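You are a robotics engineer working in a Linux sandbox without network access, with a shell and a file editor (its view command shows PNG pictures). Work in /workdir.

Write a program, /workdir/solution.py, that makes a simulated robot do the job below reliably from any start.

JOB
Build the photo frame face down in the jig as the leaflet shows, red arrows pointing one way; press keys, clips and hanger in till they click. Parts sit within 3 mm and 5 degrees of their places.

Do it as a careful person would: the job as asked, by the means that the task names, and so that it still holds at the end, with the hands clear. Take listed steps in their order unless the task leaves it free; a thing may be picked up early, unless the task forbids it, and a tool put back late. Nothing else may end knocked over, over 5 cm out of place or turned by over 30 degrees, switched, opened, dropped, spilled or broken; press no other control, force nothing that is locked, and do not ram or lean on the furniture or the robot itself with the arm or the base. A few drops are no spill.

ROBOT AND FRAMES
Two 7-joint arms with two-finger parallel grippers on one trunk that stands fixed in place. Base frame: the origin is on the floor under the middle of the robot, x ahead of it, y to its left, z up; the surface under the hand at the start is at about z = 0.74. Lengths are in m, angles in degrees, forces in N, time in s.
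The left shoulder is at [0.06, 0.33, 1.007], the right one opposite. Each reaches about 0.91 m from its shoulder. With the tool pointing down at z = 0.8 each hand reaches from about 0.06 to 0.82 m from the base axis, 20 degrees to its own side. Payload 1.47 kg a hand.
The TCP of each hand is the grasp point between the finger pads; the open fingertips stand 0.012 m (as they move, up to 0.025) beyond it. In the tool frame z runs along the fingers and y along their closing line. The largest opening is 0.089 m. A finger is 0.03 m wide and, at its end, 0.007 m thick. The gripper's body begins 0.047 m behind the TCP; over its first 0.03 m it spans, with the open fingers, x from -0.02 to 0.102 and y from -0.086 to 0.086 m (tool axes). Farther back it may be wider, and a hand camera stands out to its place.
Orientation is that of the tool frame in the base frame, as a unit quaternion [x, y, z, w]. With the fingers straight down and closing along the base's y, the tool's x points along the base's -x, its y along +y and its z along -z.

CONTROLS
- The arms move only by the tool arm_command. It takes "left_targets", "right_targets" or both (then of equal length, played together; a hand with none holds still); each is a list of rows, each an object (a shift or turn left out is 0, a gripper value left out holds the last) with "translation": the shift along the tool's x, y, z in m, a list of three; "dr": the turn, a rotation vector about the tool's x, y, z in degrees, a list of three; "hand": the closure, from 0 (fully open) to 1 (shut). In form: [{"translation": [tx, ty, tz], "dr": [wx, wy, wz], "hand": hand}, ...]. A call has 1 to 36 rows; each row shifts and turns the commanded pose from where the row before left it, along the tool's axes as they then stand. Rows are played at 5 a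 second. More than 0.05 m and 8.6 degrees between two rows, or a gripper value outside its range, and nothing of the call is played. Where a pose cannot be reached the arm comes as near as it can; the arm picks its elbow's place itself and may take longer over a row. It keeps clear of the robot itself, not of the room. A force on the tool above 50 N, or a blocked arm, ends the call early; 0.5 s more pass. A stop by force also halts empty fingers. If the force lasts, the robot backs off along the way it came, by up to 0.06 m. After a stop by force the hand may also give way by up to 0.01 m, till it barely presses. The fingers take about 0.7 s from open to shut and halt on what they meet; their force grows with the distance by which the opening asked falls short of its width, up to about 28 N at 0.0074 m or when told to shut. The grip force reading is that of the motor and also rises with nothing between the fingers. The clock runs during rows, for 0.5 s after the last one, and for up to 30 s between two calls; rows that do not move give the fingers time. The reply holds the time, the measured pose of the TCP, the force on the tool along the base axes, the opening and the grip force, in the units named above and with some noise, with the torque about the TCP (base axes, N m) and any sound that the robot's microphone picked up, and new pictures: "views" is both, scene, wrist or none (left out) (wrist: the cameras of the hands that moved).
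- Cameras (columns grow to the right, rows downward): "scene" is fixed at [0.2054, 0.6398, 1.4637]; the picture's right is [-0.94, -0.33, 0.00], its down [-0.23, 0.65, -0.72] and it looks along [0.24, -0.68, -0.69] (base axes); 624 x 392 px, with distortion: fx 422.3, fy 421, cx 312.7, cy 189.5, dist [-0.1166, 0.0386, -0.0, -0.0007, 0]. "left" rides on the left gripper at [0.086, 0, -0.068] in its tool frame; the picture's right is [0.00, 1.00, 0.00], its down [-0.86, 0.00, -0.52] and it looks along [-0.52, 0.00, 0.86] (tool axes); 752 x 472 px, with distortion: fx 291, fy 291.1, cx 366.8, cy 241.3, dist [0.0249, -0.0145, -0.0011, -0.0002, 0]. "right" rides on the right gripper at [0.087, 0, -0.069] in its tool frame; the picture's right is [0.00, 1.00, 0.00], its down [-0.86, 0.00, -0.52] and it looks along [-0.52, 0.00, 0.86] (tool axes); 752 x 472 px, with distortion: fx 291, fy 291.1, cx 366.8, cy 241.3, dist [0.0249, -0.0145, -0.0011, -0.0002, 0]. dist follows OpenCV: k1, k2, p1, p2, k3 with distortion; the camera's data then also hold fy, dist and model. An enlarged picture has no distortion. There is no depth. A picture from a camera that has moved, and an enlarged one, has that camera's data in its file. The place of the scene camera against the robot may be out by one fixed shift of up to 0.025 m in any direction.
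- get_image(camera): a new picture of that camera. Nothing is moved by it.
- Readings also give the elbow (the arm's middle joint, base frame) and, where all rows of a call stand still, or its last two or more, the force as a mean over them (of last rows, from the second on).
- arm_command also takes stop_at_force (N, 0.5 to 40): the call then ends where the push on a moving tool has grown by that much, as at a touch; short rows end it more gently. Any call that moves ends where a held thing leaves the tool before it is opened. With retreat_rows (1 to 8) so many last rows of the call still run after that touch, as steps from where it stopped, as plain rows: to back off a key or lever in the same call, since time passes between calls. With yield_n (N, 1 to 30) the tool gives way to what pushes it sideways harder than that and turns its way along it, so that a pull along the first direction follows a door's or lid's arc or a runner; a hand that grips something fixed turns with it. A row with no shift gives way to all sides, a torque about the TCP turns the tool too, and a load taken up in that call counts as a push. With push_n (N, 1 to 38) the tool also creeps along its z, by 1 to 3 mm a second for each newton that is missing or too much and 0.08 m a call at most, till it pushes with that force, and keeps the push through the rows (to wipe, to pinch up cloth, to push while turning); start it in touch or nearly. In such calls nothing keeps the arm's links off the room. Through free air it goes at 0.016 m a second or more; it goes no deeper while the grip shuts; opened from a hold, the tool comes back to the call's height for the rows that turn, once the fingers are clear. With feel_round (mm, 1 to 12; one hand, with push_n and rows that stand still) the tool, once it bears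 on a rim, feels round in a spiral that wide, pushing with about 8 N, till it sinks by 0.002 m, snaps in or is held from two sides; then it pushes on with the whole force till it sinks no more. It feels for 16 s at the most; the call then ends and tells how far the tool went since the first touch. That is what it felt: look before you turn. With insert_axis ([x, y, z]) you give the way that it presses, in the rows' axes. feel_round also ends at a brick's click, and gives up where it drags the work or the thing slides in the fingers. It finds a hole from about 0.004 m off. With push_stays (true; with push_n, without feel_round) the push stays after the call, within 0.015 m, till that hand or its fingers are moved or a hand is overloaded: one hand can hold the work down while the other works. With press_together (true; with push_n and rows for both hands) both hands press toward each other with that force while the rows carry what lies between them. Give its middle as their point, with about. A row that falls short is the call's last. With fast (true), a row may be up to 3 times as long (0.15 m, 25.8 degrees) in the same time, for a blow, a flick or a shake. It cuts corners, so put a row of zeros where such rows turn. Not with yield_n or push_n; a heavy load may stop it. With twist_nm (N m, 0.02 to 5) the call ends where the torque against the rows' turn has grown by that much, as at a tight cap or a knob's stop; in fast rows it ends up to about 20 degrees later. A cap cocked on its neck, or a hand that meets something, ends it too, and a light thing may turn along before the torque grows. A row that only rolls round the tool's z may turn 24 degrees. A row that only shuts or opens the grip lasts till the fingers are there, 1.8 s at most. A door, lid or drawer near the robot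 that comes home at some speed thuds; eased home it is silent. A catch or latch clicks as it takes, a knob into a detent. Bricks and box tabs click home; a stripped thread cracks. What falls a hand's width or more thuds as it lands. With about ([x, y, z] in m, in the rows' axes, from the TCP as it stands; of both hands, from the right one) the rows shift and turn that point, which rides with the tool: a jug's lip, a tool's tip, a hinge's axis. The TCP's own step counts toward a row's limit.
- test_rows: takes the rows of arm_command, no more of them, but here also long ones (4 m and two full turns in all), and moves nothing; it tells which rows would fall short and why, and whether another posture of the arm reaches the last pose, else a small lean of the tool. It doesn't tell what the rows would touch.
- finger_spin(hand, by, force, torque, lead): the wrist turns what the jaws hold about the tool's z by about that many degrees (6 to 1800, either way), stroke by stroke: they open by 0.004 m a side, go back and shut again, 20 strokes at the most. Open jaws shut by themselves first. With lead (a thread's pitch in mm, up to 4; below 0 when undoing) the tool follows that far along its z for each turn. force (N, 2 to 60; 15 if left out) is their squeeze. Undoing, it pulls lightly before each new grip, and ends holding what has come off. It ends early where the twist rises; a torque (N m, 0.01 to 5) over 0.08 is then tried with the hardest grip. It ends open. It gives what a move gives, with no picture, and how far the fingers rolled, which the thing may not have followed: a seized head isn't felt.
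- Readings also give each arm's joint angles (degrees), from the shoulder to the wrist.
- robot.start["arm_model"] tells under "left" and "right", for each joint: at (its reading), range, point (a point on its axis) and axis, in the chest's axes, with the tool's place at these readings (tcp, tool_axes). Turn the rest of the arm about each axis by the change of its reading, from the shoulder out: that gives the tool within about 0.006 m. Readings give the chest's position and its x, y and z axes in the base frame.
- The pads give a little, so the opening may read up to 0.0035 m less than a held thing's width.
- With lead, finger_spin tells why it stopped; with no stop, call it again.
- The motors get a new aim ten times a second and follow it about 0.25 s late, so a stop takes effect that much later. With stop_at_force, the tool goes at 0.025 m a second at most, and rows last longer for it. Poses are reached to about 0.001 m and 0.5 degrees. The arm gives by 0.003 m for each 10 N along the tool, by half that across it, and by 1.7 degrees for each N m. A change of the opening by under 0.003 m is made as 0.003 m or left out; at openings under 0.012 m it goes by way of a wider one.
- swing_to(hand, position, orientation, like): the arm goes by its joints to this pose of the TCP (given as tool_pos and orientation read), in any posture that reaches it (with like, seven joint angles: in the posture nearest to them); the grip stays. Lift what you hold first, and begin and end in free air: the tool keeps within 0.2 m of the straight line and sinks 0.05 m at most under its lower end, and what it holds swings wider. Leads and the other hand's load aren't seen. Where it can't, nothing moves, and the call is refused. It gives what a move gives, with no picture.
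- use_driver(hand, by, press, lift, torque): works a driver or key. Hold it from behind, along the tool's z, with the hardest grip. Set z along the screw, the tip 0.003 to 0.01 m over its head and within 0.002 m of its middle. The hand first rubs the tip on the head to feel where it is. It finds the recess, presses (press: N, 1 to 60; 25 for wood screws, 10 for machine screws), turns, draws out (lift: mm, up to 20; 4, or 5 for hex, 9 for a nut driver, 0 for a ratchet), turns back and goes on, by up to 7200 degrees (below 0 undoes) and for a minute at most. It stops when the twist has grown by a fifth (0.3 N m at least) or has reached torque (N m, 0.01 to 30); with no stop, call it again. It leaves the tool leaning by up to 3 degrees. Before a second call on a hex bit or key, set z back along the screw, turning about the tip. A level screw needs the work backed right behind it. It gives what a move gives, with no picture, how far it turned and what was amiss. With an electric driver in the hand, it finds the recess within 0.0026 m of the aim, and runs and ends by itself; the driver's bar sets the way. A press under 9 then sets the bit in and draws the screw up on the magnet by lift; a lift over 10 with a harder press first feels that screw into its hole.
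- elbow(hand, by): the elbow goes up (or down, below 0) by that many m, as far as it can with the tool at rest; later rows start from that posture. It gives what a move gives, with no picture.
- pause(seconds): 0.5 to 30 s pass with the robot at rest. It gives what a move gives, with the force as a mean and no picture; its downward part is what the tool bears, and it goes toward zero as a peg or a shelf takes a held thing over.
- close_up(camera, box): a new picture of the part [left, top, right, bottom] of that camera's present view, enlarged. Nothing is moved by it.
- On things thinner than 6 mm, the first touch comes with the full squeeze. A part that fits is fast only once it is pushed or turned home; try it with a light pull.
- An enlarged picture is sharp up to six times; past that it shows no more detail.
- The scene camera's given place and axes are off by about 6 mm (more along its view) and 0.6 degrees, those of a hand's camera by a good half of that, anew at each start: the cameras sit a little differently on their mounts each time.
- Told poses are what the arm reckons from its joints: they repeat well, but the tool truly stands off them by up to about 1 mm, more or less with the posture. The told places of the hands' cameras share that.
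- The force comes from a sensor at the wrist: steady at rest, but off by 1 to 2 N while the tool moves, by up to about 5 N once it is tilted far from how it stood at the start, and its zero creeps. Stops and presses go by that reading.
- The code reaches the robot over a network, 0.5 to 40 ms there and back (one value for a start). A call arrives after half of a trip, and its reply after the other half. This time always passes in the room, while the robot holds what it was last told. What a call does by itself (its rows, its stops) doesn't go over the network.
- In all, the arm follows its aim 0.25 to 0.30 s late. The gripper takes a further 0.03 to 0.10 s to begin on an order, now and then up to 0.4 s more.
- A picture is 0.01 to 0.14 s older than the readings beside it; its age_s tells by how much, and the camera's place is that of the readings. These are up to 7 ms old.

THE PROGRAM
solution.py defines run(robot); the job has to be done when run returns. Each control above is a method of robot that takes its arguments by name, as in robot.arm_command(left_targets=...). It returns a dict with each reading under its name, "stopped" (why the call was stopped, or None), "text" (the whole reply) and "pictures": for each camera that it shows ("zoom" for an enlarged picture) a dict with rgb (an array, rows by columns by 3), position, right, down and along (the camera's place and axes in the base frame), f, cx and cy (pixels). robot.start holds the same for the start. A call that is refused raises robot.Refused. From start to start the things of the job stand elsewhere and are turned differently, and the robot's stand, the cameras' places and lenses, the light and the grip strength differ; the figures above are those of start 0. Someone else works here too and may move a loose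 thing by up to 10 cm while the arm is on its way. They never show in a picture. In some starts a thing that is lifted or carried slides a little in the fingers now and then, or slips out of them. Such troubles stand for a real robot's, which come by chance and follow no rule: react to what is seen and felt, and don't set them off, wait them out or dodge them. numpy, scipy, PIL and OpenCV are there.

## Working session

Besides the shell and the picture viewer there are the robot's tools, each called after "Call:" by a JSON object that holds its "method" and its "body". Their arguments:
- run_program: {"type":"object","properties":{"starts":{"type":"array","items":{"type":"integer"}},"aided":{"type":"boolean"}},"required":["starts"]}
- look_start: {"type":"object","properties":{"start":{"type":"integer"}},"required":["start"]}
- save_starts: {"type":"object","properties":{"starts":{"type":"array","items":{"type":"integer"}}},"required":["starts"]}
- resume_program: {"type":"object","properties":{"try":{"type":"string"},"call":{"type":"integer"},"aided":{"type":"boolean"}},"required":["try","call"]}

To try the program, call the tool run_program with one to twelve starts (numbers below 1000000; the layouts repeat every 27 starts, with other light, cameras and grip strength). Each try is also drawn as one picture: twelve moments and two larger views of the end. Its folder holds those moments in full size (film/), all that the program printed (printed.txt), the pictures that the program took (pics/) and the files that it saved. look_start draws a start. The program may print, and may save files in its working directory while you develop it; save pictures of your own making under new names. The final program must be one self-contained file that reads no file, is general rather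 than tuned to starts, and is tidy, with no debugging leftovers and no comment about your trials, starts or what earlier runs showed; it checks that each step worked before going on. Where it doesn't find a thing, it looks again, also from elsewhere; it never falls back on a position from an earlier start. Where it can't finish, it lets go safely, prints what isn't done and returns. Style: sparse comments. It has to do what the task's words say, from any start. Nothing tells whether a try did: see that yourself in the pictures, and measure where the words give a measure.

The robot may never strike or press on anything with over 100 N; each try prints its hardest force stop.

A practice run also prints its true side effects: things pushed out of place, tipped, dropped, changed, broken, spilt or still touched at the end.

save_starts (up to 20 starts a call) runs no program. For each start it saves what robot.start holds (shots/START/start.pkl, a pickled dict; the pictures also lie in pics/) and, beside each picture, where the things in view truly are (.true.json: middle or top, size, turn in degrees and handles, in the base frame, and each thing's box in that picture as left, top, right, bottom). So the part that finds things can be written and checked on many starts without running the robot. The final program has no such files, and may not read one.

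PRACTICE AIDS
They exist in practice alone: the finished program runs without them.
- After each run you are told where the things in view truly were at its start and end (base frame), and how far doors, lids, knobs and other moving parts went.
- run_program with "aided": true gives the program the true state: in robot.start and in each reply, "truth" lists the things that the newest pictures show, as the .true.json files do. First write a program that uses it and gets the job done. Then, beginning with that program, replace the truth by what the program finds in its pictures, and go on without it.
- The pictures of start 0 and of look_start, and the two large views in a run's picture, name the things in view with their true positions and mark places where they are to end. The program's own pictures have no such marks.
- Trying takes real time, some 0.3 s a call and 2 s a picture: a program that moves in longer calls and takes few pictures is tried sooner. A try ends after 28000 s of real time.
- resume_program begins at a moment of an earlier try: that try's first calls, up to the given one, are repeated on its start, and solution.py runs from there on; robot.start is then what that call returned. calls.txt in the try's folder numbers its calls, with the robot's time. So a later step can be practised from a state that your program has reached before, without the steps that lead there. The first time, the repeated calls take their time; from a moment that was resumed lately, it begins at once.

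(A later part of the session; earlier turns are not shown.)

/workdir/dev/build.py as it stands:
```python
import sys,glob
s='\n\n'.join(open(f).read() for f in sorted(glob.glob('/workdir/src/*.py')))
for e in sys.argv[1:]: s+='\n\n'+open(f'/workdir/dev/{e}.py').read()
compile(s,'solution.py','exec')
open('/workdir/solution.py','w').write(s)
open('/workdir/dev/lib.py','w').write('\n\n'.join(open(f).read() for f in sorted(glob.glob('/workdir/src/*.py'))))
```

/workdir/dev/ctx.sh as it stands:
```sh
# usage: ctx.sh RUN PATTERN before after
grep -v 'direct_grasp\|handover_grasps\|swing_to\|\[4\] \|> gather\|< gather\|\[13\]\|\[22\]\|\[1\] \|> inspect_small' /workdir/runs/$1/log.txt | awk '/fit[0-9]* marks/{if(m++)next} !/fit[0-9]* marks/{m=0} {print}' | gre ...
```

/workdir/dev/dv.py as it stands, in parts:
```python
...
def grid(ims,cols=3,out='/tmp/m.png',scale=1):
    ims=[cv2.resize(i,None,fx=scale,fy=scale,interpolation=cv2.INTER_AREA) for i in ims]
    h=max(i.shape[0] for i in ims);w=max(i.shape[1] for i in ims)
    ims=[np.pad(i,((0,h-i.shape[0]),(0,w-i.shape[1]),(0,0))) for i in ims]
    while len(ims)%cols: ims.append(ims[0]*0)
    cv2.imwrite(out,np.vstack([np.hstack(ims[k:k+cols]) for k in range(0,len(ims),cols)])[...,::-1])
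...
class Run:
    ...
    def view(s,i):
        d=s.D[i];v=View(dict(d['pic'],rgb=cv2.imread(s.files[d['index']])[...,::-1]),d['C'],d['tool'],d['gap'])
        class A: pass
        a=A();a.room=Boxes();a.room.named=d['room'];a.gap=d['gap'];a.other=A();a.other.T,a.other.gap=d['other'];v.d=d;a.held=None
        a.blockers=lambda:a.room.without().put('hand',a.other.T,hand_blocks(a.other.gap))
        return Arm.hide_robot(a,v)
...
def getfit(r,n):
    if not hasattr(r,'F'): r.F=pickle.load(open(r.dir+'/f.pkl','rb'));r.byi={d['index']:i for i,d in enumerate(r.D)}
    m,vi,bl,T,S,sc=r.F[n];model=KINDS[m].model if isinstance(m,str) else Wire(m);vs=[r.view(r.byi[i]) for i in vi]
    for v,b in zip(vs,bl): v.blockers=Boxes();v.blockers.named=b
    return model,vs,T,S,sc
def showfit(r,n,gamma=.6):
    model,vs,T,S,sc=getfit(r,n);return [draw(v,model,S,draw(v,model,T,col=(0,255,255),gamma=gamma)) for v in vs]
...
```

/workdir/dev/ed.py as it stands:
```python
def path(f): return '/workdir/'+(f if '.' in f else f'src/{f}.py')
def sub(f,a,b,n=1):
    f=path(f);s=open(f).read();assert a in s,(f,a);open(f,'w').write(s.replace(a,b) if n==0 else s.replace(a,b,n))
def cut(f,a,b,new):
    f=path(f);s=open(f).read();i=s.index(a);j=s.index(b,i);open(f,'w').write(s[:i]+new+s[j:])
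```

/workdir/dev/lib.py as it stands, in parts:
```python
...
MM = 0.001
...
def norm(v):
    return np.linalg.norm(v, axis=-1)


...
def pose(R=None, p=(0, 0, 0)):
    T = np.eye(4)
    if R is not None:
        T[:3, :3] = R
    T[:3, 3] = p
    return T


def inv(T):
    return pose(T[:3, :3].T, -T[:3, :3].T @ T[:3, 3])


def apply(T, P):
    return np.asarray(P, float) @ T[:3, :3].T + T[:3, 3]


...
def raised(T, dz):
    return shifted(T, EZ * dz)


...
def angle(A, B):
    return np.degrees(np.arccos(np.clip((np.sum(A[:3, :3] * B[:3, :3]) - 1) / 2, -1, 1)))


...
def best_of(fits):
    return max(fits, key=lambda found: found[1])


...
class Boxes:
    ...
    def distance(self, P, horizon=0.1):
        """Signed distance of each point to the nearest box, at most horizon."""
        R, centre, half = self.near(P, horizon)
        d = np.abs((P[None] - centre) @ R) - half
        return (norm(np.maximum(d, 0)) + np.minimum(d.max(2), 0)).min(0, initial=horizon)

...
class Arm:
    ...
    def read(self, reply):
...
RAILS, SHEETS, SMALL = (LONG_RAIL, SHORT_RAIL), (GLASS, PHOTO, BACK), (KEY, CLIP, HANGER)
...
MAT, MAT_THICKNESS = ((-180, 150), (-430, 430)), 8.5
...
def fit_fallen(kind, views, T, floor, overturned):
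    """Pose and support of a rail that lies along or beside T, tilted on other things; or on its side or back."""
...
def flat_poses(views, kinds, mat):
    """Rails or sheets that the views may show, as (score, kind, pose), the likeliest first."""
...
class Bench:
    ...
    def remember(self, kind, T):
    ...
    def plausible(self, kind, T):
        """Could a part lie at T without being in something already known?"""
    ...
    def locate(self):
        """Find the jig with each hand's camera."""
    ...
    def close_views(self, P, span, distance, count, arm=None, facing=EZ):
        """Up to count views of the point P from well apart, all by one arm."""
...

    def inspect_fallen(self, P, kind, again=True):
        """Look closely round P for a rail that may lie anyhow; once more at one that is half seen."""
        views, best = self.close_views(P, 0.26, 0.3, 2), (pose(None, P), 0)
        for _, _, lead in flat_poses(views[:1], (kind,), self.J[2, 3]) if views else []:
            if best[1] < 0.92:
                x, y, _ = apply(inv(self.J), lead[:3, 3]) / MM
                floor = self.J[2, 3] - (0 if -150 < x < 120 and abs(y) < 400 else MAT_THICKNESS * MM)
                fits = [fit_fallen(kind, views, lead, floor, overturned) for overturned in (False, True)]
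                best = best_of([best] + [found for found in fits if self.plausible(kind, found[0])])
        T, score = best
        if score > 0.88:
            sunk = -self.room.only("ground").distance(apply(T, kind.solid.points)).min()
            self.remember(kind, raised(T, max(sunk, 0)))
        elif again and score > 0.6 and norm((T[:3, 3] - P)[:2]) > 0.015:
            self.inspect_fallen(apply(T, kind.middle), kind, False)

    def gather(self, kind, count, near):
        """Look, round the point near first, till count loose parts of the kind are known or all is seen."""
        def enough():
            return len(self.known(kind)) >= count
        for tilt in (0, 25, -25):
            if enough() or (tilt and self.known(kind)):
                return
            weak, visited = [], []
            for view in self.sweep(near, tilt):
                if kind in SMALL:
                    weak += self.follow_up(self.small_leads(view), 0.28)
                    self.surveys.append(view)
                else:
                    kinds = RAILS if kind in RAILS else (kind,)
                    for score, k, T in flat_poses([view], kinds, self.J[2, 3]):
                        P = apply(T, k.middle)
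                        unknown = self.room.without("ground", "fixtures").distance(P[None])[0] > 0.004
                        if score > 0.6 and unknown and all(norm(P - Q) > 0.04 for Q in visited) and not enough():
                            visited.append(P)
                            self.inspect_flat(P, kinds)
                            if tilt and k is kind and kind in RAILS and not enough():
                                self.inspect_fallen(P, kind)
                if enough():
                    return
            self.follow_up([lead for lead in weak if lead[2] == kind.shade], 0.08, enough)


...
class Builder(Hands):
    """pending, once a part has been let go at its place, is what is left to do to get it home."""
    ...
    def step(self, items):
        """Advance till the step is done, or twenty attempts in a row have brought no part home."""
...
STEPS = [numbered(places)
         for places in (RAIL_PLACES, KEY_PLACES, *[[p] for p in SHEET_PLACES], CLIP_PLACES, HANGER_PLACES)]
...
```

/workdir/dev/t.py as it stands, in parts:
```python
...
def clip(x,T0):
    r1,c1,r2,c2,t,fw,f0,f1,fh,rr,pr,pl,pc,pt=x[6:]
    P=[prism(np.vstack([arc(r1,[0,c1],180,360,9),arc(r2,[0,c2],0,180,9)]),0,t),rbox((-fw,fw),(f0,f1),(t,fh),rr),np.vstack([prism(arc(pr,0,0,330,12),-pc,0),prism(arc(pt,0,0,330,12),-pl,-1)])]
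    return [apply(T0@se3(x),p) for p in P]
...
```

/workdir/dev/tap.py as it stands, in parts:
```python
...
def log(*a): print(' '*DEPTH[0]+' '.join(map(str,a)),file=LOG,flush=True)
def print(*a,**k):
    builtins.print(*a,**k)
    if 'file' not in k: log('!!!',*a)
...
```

```bash
cd /workdir/dev && cat > t3.py <<'E'
from ed import *
cut('g_bench','    def inspect_fallen','    def gather','''    def inspect_fallen(self, P, kind, again=True):
        """Look closely round P for a rail that may lie anyhow; once more at one that is half seen."""
        views, best = self.close_views(P, 0.26, 0.3, 2), (pose(None, P), 0)
        leads = flat_poses(views[:1], (kind,), self.J[2, 3]) if views else []
        for (_, _, lead), overturned in itertools.product(leads, (False, True)):
            if best[1] < 0.92:
                x, y, _ = apply(inv(self.J), lead[:3, 3]) / MM
                floor = self.J[2, 3] - (0 if -150 < x < 120 and abs(y) < 400 else MAT_THICKNESS * MM)
                T, score = fit_fallen(kind, views, lead, floor, overturned)
                T = raised(T, np.clip(-self.room.distance(apply(T, kind.skin)).min(), 0, 0.002))
                best = best_of([best, (T, score * self.plausible(kind, T))])
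        T, score = best
        if score > 0.88:
            self.remember(kind, T)
        elif again and score > 0.6 and norm((T[:3, 3] - P)[:2]) > 0.015:
            self.inspect_fallen(apply(T, kind.middle), kind, False)

''')
sub('g_bench','''                    for score, k, T in flat_poses([view], kinds, self.J[2, 3]):
                        P = apply(T, k.middle)
''','''                    for score, k, T in flat_poses([view], kinds, self.J[2, 3]):
                        P, before = apply(T, k.middle), len(self.loose)
''')
sub('g_bench','''if tilt and k is kind and kind in RAILS and not enough():''','''if kind in RAILS and len(self.loose) == before and (tilt or score > 0.75):''')
E
python3 t3.py; cd ..; python3 dev/build.py tap; cat > dev/t2.py <<'E'
from dv import *
import re
# scores of sweep leads in the failed searches
for name in ('050_start291','049_start291'):
    r=Run(name);J=r.extra
    calls=[int(m) for m in re.findall(r'\n > inspect_flat #(\d+) .*long rail',open(r.dir+'/log.txt').read())]
    for c in calls[:22]:
        i=[i for i,d in enumerate(r.D) if d['call']<=c][-1]
        print(name,c,i,[(k.name[0],round(float(s),2),(apply(inv(J),T[:3,3])*1000)[:2].round().tolist()) for s,k,T in flat_poses([r.view(i)],RAILS,J[2,3]) if s>.6][:5])
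E
cd dev; python3 t2.py
```

```text
050_start291 38 11 [('s', 1.0, [10.0, 309.0]), ('l', 0.68, [35.0, 308.0]), ('s', 0.67, [38.0, 452.0])]
050_start291 50 15 [('s', 1.0, [10.0, 237.0]), ('l', 0.99, [10.0, 165.0]), ('s', 0.81, [-14.0, 164.0]), ('s', 0.71, [44.0, 169.0]), ('l', 0.67, [31.0, 237.0])]
050_start291 128 29 [('l', 0.84, [-128.0, -17.0]), ('s', 0.67, [-146.0, -32.0]), ('s', 0.6, [-89.0, -12.0])]
050_start291 142 33 [('s', 0.74, [-305.0, -237.0]), ('l', 0.71, [-304.0, -223.0])]
050_start291 154 36 [('l', 0.62, [120.0, -3.0]), ('l', 0.61, [137.0, -14.0])]
050_start291 170 41 [('s', 0.99, [11.0, 237.0]), ('l', 0.78, [-14.0, 236.0]), ('s', 0.63, [16.0, 276.0])]
050_start291 180 44 [('s', 0.64, [16.0, -438.0])]
050_start291 201 49 [('s', 0.74, [-144.0, 585.0]), ('l', 0.68, [-144.0, 610.0])]
050_start291 216 54 [('s', 0.88, [-89.0, -2.0]), ('l', 0.73, [-81.0, -0.0]), ('l', 0.6, [10.0, 75.0])]
050_start291 222 56 [('l', 0.86, [-105.0, -14.0]), ('s', 0.83, [-94.0, -10.0])]
050_start291 244 63 [('s', 0.71, [-96.0, -31.0]), ('s', 0.69, [-132.0, -20.0]), ('l', 0.68, [-125.0, -43.0]), ('s', 0.62, [3.0, -93.0])]
050_start291 250 65 [('l', 0.89, [-115.0, -19.0]), ('s', 0.87, [-141.0, -21.0]), ('s', 0.71, [-101.0, -35.0]), ('l', 0.67, [-125.0, -46.0])]
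050_start291 282 73 [('l', 0.81, [23.0, -430.0]), ('s', 0.76, [17.0, -432.0]), ('l', 0.68, [-239.0, -337.0]), ('l', 0.67, [-205.0, -341.0]), ('s', 0.65, [-240.0, -293.0])]
050_start291 297 77 [('l', 0.82, [25.0, -430.0]), ('s', 0.75, [63.0, -430.0]), ('s', 0.71, [3.0, -436.0]), ('s', 0.64, [287.0, -214.0])]
050_start291 321 83 [('s', 0.84, [-67.0, -102.0]), ('s', 0.84, [-100.0, -32.0]), ('l', 0.76, [-117.0, -34.0]), ('s', 0.62, [46.0, -83.0]), ('l', 0.6, [26.0, -108.0])]
049_start291 35 9 [('l', 1.0, [10.0, 164.0]), ('s', 1.0, [10.0, 236.0]), ('s', 1.0, [10.0, 309.0]), ('s', 0.84, [35.0, 164.0]), ('s', 0.78, [-42.0, 440.0])]
049_start291 41 11 [('l', 1.0, [10.0, 165.0]), ('s', 1.0, [10.0, 237.0]), ('s', 0.89, [10.0, 309.0]), ('s', 0.83, [-15.0, 165.0]), ('l', 0.71, [35.0, 309.0])]
049_start291 47 13 [('s', 1.0, [9.0, 237.0]), ('l', 0.89, [-13.0, 424.0]), ('s', 0.88, [6.0, 309.0]), ('s', 0.85, [-16.0, 429.0]), ('l', 0.84, [9.0, 165.0])]
049_start291 249 67 [('s', 1.0, [10.0, 309.0]), ('s', 0.89, [10.0, 236.0]), ('s', 0.81, [14.0, 448.0]), ('l', 0.72, [35.0, 237.0]), ('l', 0.68, [2.0, 451.0])]
049_start291 260 70 [('s', 0.66, [-30.0, 447.0]), ('s', 0.63, [-41.0, 471.0])]
049_start291 279 75 [('s', 0.99, [10.0, 237.0]), ('s', 0.92, [10.0, 309.0]), ('l', 0.8, [10.0, 165.0]), ('s', 0.78, [35.0, 164.0]), ('l', 0.72, [-15.0, 236.0])]
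049_start291 303 82 [('l', 0.99, [10.0, 164.0]), ('s', 0.82, [34.0, 164.0]), ('l', 0.64, [118.0, -2.0])]
049_start291 318 86 [('l', 0.66, [35.0, -123.0])]
049_start291 333 91 [('l', 0.8, [-301.0, -334.0]), ('s', 0.71, [-301.0, -348.0]), ('s', 0.65, [-56.0, -416.0]), ('l', 0.61, [-166.0, -413.0])]
049_start291 348 95 [('l', 0.95, [184.0, -73.0]), ('s', 0.9, [184.0, -98.0]), ('s', 0.84, [-192.0, -236.0]), ('l', 0.81, [-184.0, -235.0]), ('s', 0.69, [-66.0, -105.0])]
049_start291 360 99 [('s', 0.71, [69.0, -428.0]), ('l', 0.65, [28.0, -435.0]), ('s', 0.63, [-58.0, -436.0]), ('s', 0.6, [12.0, -436.0])]
049_start291 377 104 [('s', 0.64, [27.0, -430.0])]
049_start291 436 115 [('s', 1.0, [9.0, 310.0]), ('s', 1.0, [10.0, 237.0]), ('s', 0.89, [-30.0, 455.0]), ('l', 0.8, [-7.0, 455.0]), ('l', 0.7, [35.0, 237.0])]
049_start291 448 119 [('l', 0.9, [-3.0, 449.0]), ('s', 0.76, [2.0, 437.0]), ('l', 0.71, [-3.0, 436.0]), ('s', 0.68, [20.0, 450.0]), ('s', 0.63, [-47.0, 451.0])]
049_start291 457 122 []
049_start291 496 134 [('l', 0.67, [-86.0, -422.0]), ('s', 0.64, [-58.0, -422.0])]
049_start291 515 139 [('s', 0.79, [22.0, -432.0]), ('s', 0.72, [-40.0, -433.0]), ('l', 0.71, [25.0, -433.0]), ('s', 0.68, [87.0, -434.0])]
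049_start291 522 141 [('l', 0.82, [27.0, -432.0]), ('s', 0.79, [12.0, -431.0]), ('s', 0.7, [73.0, -428.0]), ('s', 0.6, [286.0, -209.0])]
049_start291 538 145 [('l', 0.82, [26.0, -428.0]), ('s', 0.78, [10.0, -430.0]), ('s', 0.68, [75.0, -428.0])]
049_start291 561 151 [('s', 1.0, [9.0, 237.0]), ('s', 0.99, [9.0, 309.0]), ('l', 0.69, [34.0, 309.0]), ('l', 0.68, [27.0, 237.0]), ('s', 0.67, [7.0, 432.0])]
049_start291 594 158 [('l', 0.88, [1.0, 455.0]), ('s', 0.78, [21.0, 448.0]), ('s', 0.74, [-36.0, 470.0]), ('l', 0.74, [18.0, 470.0]), ('s', 0.66, [-40.0, 451.0])]
049_start291 600 160 [('s', 0.86, [21.0, 450.0]), ('l', 0.83, [-3.0, 454.0]), ('l', 0.79, [-1.0, 433.0]), ('s', 0.77, [14.0, 436.0]), ('s', 0.66, [-40.0, 454.0])]
```

```bash
cd /workdir && head -3 runs/050_start291/calls.txt; grep -n "" runs/050_start291/calls.txt | sed -n '104,110p;332,340p'; wc -l runs/050_start291/calls.txt; cat > dev/e23.py <<'E'
def _run(robot):
    CAP[0]=robot.start['time']+700
    b=Builder(robot);b.home.update(list(STEPS[0].items())[:1]);b.locate();b.stocked=True
    b.last_seen=apply(b.J,[-.049,.001,.014])
    b.step(dict(list(STEPS[0].items())[:2]));print(list(b.home))
E
python3 dev/build.py tap e23
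```

```text
1 1.6 s arm_command
2 4.4 s swing_to
3 5.5 s arm_command
104:104 182.0 s arm_command
105:105 185.2 s arm_command
106:106 186.2 s pause
107:107 186.2 s close_up
108:108 189.0 s arm_command
109:109 190.0 s pause
110:110 190.0 s close_up
332:332 611.2 s arm_command
333:333 612.8 s arm_command
334:334 616.3 s arm_command
335:335 618.0 s arm_command
336:336 622.2 s arm_command
337:337 623.2 s pause
338:338 626.5 s arm_command
339:339 627.6 s pause
340:340 627.6 s close_up
551 runs/050_start291/calls.txt
```

Call:
{"method": "resume_program", "body": {"try": "050_start291", "call": 336}}

```text
start 291: the program ran to its end; ended at 749 s after 75 calls; force stops 0; side effects: none; picture: runs/051_start291/film.png
truly, at the start (base frame, m): short frame rail middle [0.505, 0.205, 0.759], turned 0.0 degrees; long frame rail middle [0.505, 0.133, 0.759], turned 0.0 degrees; short frame rail middle [0.505, 0.277, 0.759], turned 0.0 degrees; long frame rail middle [0.477, 0.414, 0.752], turned -180.0 degrees; small glass pane middle [0.58, -0.247, 0.775], turned 0.0 degrees; mounted photo middle [0.45, -0.247, 0.775], turned 0.0 degrees; photo back middle [0.52, -0.402, 0.776], turned -90.0 degrees; bow tie key middle [0.322, 0.011, 0.755], turned 101.0 degrees; back clip middle [0.421, -0.336, 0.754], turned 32.0 degrees; back clip middle [0.353, -0.173, 0.76], turned -8.0 degrees; bow tie key middle [0.349, 0.183, 0.755], turned -98.0 degrees; back clip middle [0.66, -0.315, 0.745], turned 118.0 degrees; bow tie key middle [0.63, 0.234, 0.755], turned 55.0 degrees; back clip middle [0.416, -0.452, 0.754], turned 34.0 degrees; toothed brass hanger middle [0.566, -0.151, 0.754], turned 5.0 degrees; photo frame job board middle [0.48, -0.032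, 0.757], turned -90.0 degrees
truly, at the end (base frame, m): short frame rail middle [0.505, 0.205, 0.759], turned 0.0 degrees; long frame rail middle [0.496, -0.096, 0.768], turned 180.0 degrees; short frame rail middle [0.505, 0.277, 0.759], turned 0.0 degrees; long frame rail middle [0.496, 0.031, 0.768], turned 0.0 degrees; small glass pane middle [0.58, -0.247, 0.775], turned 0.0 degrees; mounted photo middle [0.45, -0.247, 0.775], turned 0.0 degrees; photo back middle [0.52, -0.402, 0.776], turned -90.0 degrees; bow tie key middle [0.322, 0.011, 0.755], turned 101.0 degrees; back clip middle [0.353, -0.173, 0.76], turned -8.0 degrees; back clip middle [0.66, -0.315, 0.745], turned 118.0 degrees; bow tie key middle [0.63, 0.234, 0.755], turned 55.0 degrees; back clip middle [0.416, -0.452, 0.754], turned 34.0 degrees; toothed brass hanger middle [0.566, -0.151, 0.754], turned 5.0 degrees; joining jig middle [0.496, -0.031, 0.76], turned -90.0 degrees; photo frame job board middle [0.48, -0.032, 0.757], turned -90.0 degrees; keepsake button middle [0.333, 0.488, 0.75], turned -90.0 degrees
['long rail 1', 'long rail 2']
calls 75 pics 18 t 749 cpu 9 real 301
```

```bash
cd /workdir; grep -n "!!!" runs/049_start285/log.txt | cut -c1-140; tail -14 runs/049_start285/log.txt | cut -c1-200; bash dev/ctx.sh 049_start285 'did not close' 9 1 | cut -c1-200
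```

```text
265:!!! Looking again: the key was the wrong way up.
281:!!! Looking again: the fingers did not close on the key.
344:!!! Looking again: the fingers did not close on the key.
414:!!! Looking again: the key was the wrong way up.
424:!!! Looking again: the fingers did not close on the key.
796:!!! Not done: short rail 3.
797:!!! calls 1556 pics 220 t 2769 cpu 135 real 3795
 fit308 marks [v218 v219] 0.86 [0.16 1.08 0.85] [-0.01  0.    0.09] 
 fit309 marks [v218 v219] 0.86 [-1.38  1.08  0.84] [-0.01  0.01  0.08] 
 fit310 long rail [v218 v219] 0.99 [-0.33  0.39 -0.1 ] [-0.05 -0.17  0.27] 
 fit311 long rail [v218 v219] 0.97 [-0.3   0.66 -1.22] [0.43 0.36 0.46] 
 fit313 short rail [v218 v219] 0.99 [-0.56  0.42 -0.41] [-0.38  0.42  0.38] 
 fit314 clip [v218 v219] 0.96 [ 0.06 -0.76 -0.49] [-0.19  0.05  1.67] 
 fit315 clip [v218 v219] 0.86 [ 0.89 -0.44 -0.47] [0.   0.01 2.25] 
 fit316 clip [v218 v219] 0.79 [ 0.53  1.   -1.03] [-0.22 -0.09  2.54] 
 fit317 clip [v218 v219] 1.00 [ 0.75 -0.55 -0.28] [-0.11 -0.01 -1.79] 
 fit318 hanger [v218 v219] 0.73 [ 0.82  0.68 -0.51] [-0.07  0.25 -0.24] 
< misplaced [short rail 3] 0.8s
# 1555 r swing_to [] [ 299.5 -500.7 1019.7] [-0.4, 0.6, -0.3] 0.0886 
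!!! Not done: short rail 3.
!!! calls 1556 pics 220 t 2769 cpu 135 real 3795
 # 521 l [2.5] [398.6 111.7 780.7] [-0.8, -0.1, -0.2] 0.0101 STOP19
 < inspect_small <key [-46. 141. 6.] up [0. -0.01 -1. ] > 1.7s
!!! Looking again: the key was the wrong way up.
> locate #534
< locate None 4.7s
> pick #559 <key [-47. 141. 5.] up [-0. 0.01 -1. ] > <G left w9.7 0.80 z[0. 0. 1.] in[5. 0. 27.97]>
 fit104 key [v99 v100] 0.95 [-0.06 -0.47 0.23] [-1.99 -0.83 -0.27] 
 # 567 l [3.5] [398.1 113. 783.2] [-0.1, 0.0, -0.4] 0.015 
 shut 0.0 [-1. 0.3 1.2]
!!! Looking again: the fingers did not close on the key.
< inspect_small <key [-44. 138. 5.] up [0.01 -1. -0.03] > 1.6s
--
 shut 0.0119 [0.1 -0.5 0.6]
 # 661 r [12] [241.5 172.1 773.4] [0.1, -0.4, -0.3] 0.0119 
> set_down #662 right
 # 665 r [2.5] [387. 107.1 773.1] [0.2, -0.4, -0.1] 0.0119 STOP19
< inspect_small <key [-45. 140. 5.] up [0.01 -1. -0.05] > 1.8s
> pick #679 <key [-45. 140. 5.] up [0.01 1. 0.05] > <G left w15.8 0.71 z[0. -1. -0.05] in[-18. 0. 21.06]>
 fit127 key [v116 v117] 0.99 [-0.14 -1.1 0.37] [-2. -0.3 -0.15] 
 # 692 l [3.5] [399.8 88.9 776.7] [-0.1, 0.2, -0.5] 0.0206 
 shut 0.0 [0.3 0.5 -0.5]
!!! Looking again: the fingers did not close on the key.
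< inspect_small <key [-45. 142. 5.] up [0.01 -1. 0. ] > 1.5s
--
 # 807 r [10] [352. -53. 799.1] [-0.6, 0.5, 0.1] 0.0301 STOP23
 > set_down #813 left
 # 817 l [2.5] [400.5 125. 780.6] [0.3, 0.5, 0.0] 0.0101 STOP17
 < inspect_small <key [-45. 139. 5.] up [-0.01 -0.02 -1. ] > 1.3s
!!! Looking again: the key was the wrong way up.
> pick #831 <key [-45. 139. 5.] up [-0.01 -0.02 -1. ] > <G left w15.8 1.53 z[0. 0.02 1. ] in[4. 0. 26.26]>
 fit159 key [v135 v136] 1.00 [-0.44 0.18 1.4 ] [0.58 -0.2 0.01] 
 # 844 l [3.5] [403.3 105.7 782.4] [0.3, 0.0, -0.6] 0.0206 
 shut 0.0 [-0.3 0.2 5.2]
!!! Looking again: the fingers did not close on the key.
< inspect_small <key [-44. 138. 5.] up [-0. -0.02 -1. ] > 1.2s
```

```bash
cd /workdir && cat > dev/t2.py <<'E'
from dv import *
r=Run('049_start285')
m,vs,T,S,sc=getfit(r,312);print(sc,(S-T)[:3,3]*1000,angle(S,T))
grid(showfit(r,312,.8),cols=2)
E
cd dev && python3 t2.py; sed -n 255,430p ../runs/049_start285/log.txt | grep -E "^ ?> (pick|hand_over|set_down|put_small|draw_key|handover|direct)|^ ?< (handover|direct|inspect_small)|!!!|shut|pecks" | cut -c1-210
```

```text
0.5010122285603366 [0.13 0.02 0.23] 0.7985278969557087
 pecks key left 2 [-0.2 -0.1 11.7] [ 0.1  0.2 11.6]
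 > set_down #518 left
 < inspect_small <key [-46. 141.   6.] up [ 0.   -0.01 -1.  ] > 1.7s
!!! Looking again: the key was the wrong way up.
> direct_grasp #559 <key [-47. 141.   5.] up [ 0.   -0.01 -1.  ] > T[-92. -67.  24.] [<<run_path>.Grip object at 0x7fc2437cda70> <<run_path>.Grip object at 0x7fc24354af30>] 0.003
> direct_grasp #559 <key [-47. 141.   5.] up [ 0.   -0.01 -1.  ] > T[-92. -67.  24.] [<<run_path>.Grip object at 0x7fc2437cda70> <<run_path>.Grip object at 0x7fc24354af30>]
> handover_grasps #559 <key [-47. 141.   5.] up [ 0.   -0.01 -1.  ] > T[-92. -67.  24.]
< handover_grasps [<G left w9.7 0.80 z[0. 0. 1.] in[ 5.    0.   27.97]> <G right w15.8 1.86 z[ 0.  0. -1.] in[ 6.    0.   24.54]> T[480. -33. 924.]] 0.4s
> pick #559 <key [-47. 141.   5.] up [-0.    0.01 -1.  ] > <G left w9.7 0.80 z[0. 0. 1.] in[ 5.    0.   27.97]>
 shut 0.0 [-1.   0.3  1.2]
!!! Looking again: the fingers did not close on the key.
< inspect_small <key [-44. 138.   5.] up [ 0.01 -1.   -0.03] > 1.6s
> direct_grasp #581 <key [-44. 138.   5.] up [ 0.01 -1.   -0.03] > T[-92. -67.  24.] [<<run_path>.Grip object at 0x7fc2437cda70> <<run_path>.Grip object at 0x7fc24354af30>] 0.003
> direct_grasp #581 <key [-44. 138.   5.] up [ 0.01 -1.   -0.03] > T[-92. -67.  24.] [<<run_path>.Grip object at 0x7fc2437cda70> <<run_path>.Grip object at 0x7fc24354af30>]
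> handover_grasps #581 <key [-44. 138.   5.] up [ 0.01 -1.   -0.03] > T[-92. -67.  24.]
< handover_grasps [<G left w15.8 0.75 z[ 0.    1.   -0.03] in[18.    0.   21.17]> <G right w15.8 1.52 z[ 0.  0. -1.] in[ 6.    0.   26.34]> T[480. -36. 846.]] 0.5s
> pick #581 <key [-44. 138.   5.] up [-0.01 -1.    0.03] > <G left w15.8 0.75 z[ 0.    1.   -0.03] in[18.    0.   21.17]>
 shut 0.0161 [-0.3  0.1 -0.3]
> hand_over #594 <G left w15.8 0.75 z[ 0.    1.   -0.03] in[18.    0.   21.17]> <G right w15.8 1.52 z[ 0.  0. -1.] in[ 6.    0.   26.34]> T[480. -36. 846.]
 shut 0.0161 [ 1.5  0.1 -0.7]
> put_small #615 right T[-92. -67.  24.]
 pecks key right 1 [0.1 0.  4.8]
> direct_grasp #645 <key [-190.  201.   -3.] up [-0. -1.  0.] > T[-92.  67.  24.] [<<run_path>.Grip object at 0x7fc2437cda70> <<run_path>.Grip object at 0x7fc24354af30>] 0.003
> direct_grasp #645 <key [-190.  201.   -3.] up [-0. -1.  0.] > T[-92.  67.  24.] [<<run_path>.Grip object at 0x7fc2437cda70> <<run_path>.Grip object at 0x7fc24354af30>]
> handover_grasps #645 <key [-190.  201.   -3.] up [-0. -1.  0.] > T[-92.  67.  24.]
< handover_grasps None 10.1s
> pick #645 <key [-190.  201.   -3.] up [-0. -1.  0.] > <G right w12.3 1.51 z[ 0.  1. -0.] in[12.01  0.   20.07]>
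 shut 0.0119 [ 0.1 -0.5  0.6]
> set_down #662 right
< inspect_small <key [-45. 140.   5.] up [ 0.01 -1.   -0.05] > 1.8s
> direct_grasp #679 <key [-45. 140.   5.] up [ 0.01 -1.   -0.05] > T[-92.  67.  24.] [<<run_path>.Grip object at 0x7fc2437cda70> <<run_path>.Grip object at 0x7fc24354af30>] 0.003
> direct_grasp #679 <key [-45. 140.   5.] up [ 0.01 -1.   -0.05] > T[-92.  67.  24.] [<<run_path>.Grip object at 0x7fc2437cda70> <<run_path>.Grip object at 0x7fc24354af30>]
> handover_grasps #679 <key [-45. 140.   5.] up [ 0.01 -1.   -0.05] > T[-92.  67.  24.]
< handover_grasps [<G left w15.8 0.71 z[ 0.   -1.   -0.05] in[-18.     0.    21.06]> <G right w15.8 1.48 z[ 0.  0. -1.] in[ 6.    0.   26.34]> T[480. -28. 849.]] 2.0s
> pick #679 <key [-45. 140.   5.] up [0.01 1.   0.05] > <G left w15.8 0.71 z[ 0.   -1.   -0.05] in[-18.     0.    21.06]>
 shut 0.0 [ 0.3  0.5 -0.5]
!!! Looking again: the fingers did not close on the key.
< inspect_small <key [-45. 142.   5.] up [ 0.01 -1.    0.  ] > 1.5s
> direct_grasp #708 <key [-45. 142.   5.] up [ 0.01 -1.    0.  ] > T[-92.  67.  24.] [<<run_path>.Grip object at 0x7fc2437cda70> <<run_path>.Grip object at 0x7fc24354af30>] 0.003
> direct_grasp #708 <key [-45. 142.   5.] up [ 0.01 -1.    0.  ] > T[-92.  67.  24.] [<<run_path>.Grip object at 0x7fc2437cda70> <<run_path>.Grip object at 0x7fc24354af30>]
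> handover_grasps #708 <key [-45. 142.   5.] up [ 0.01 -1.    0.  ] > T[-92.  67.  24.]
< handover_grasps [<G left w15.8 0.73 z[ 0.  1. -0.] in[18.    0.   21.33]> <G right w15.8 1.48 z[ 0.  0. -1.] in[ 6.    0.   26.34]> T[480. -36. 846.]] 1.8s
> pick #708 <key [-45. 142.   5.] up [ 0.01 -1.    0.  ] > <G left w15.8 0.73 z[ 0.  1. -0.] in[18.    0.   21.33]>
 shut 0.0161 [ 0.3  0.6 -0.4]
> hand_over #725 <G left w15.8 0.73 z[ 0.  1. -0.] in[18.    0.   21.33]> <G right w15.8 1.48 z[ 0.  0. -1.] in[ 6.    0.   26.34]> T[480. -36. 846.]
 shut 0.0161 [ 0.4  0.  -0.5]
> put_small #743 right T[-92.  67.  24.]
 pecks key right 1 [ 0.2  0.1 11.4]
> draw_key #779 T[-92.  67.  24.]
 shut 0.0301 [ 0.5  0.1 -0.6]
 shut 0.0101 [ 0.1  0.2 -0.1]
 > set_down #813 left
 < inspect_small <key [-45. 139.   5.] up [-0.01 -0.02 -1.  ] > 1.3s
!!! Looking again: the key was the wrong way up.
> direct_grasp #831 <key [-45. 139.   5.] up [-0.01 -0.02 -1.  ] > T[-92.  67.  24.] [<<run_path>.Grip object at 0x7fc2437cda70> <<run_path>.Grip object at 0x7fc24354af30>] 0.003
> direct_grasp #831 <key [-45. 139.   5.] up [-0.01 -0.02 -1.  ] > T[-92.  67.  24.] [<<run_path>.Grip object at 0x7fc2437cda70> <<run_path>.Grip object at 0x7fc24354af30>]
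> handover_grasps #831 <key [-45. 139.   5.] up [-0.01 -0.02 -1.  ] > T[-92.  67.  24.]
< handover_grasps [<G left w15.8 1.53 z[0.   0.02 1.  ] in[ 4.    0.   26.26]> <G right w15.8 1.47 z[ 0.  0. -1.] in[ 6.    0.   26.34]> T[480. -32. 927.]] 0.5s
> pick #831 <key [-45. 139.   5.] up [-0.01 -0.02 -1.  ] > <G left w15.8 1.53 z[0.   0.02 1.  ] in[ 4.    0.   26.26]>
 shut 0.0 [-0.3  0.2  5.2]
!!! Looking again: the fingers did not close on the key.
< inspect_small <key [-44. 138.   5.] up [-0.   -0.02 -1.  ] > 1.2s
> direct_grasp #859 <key [-44. 138.   5.] up [-0.   -0.02 -1.  ] > T[-92.  67.  24.] [<<run_path>.Grip object at 0x7fc2437cda70> <<run_path>.Grip object at 0x7fc24354af30>] 0.003
> direct_grasp #859 <key [-44. 138.   5.] up [-0.   -0.02 -1.  ] > T[-92.  67.  24.] [<<run_path>.Grip object at 0x7fc2437cda70> <<run_path>.Grip object at 0x7fc24354af30>]
> handover_grasps #859 <key [-44. 138.   5.] up [-0.   -0.02 -1.  ] > T[-92.  67.  24.]
```

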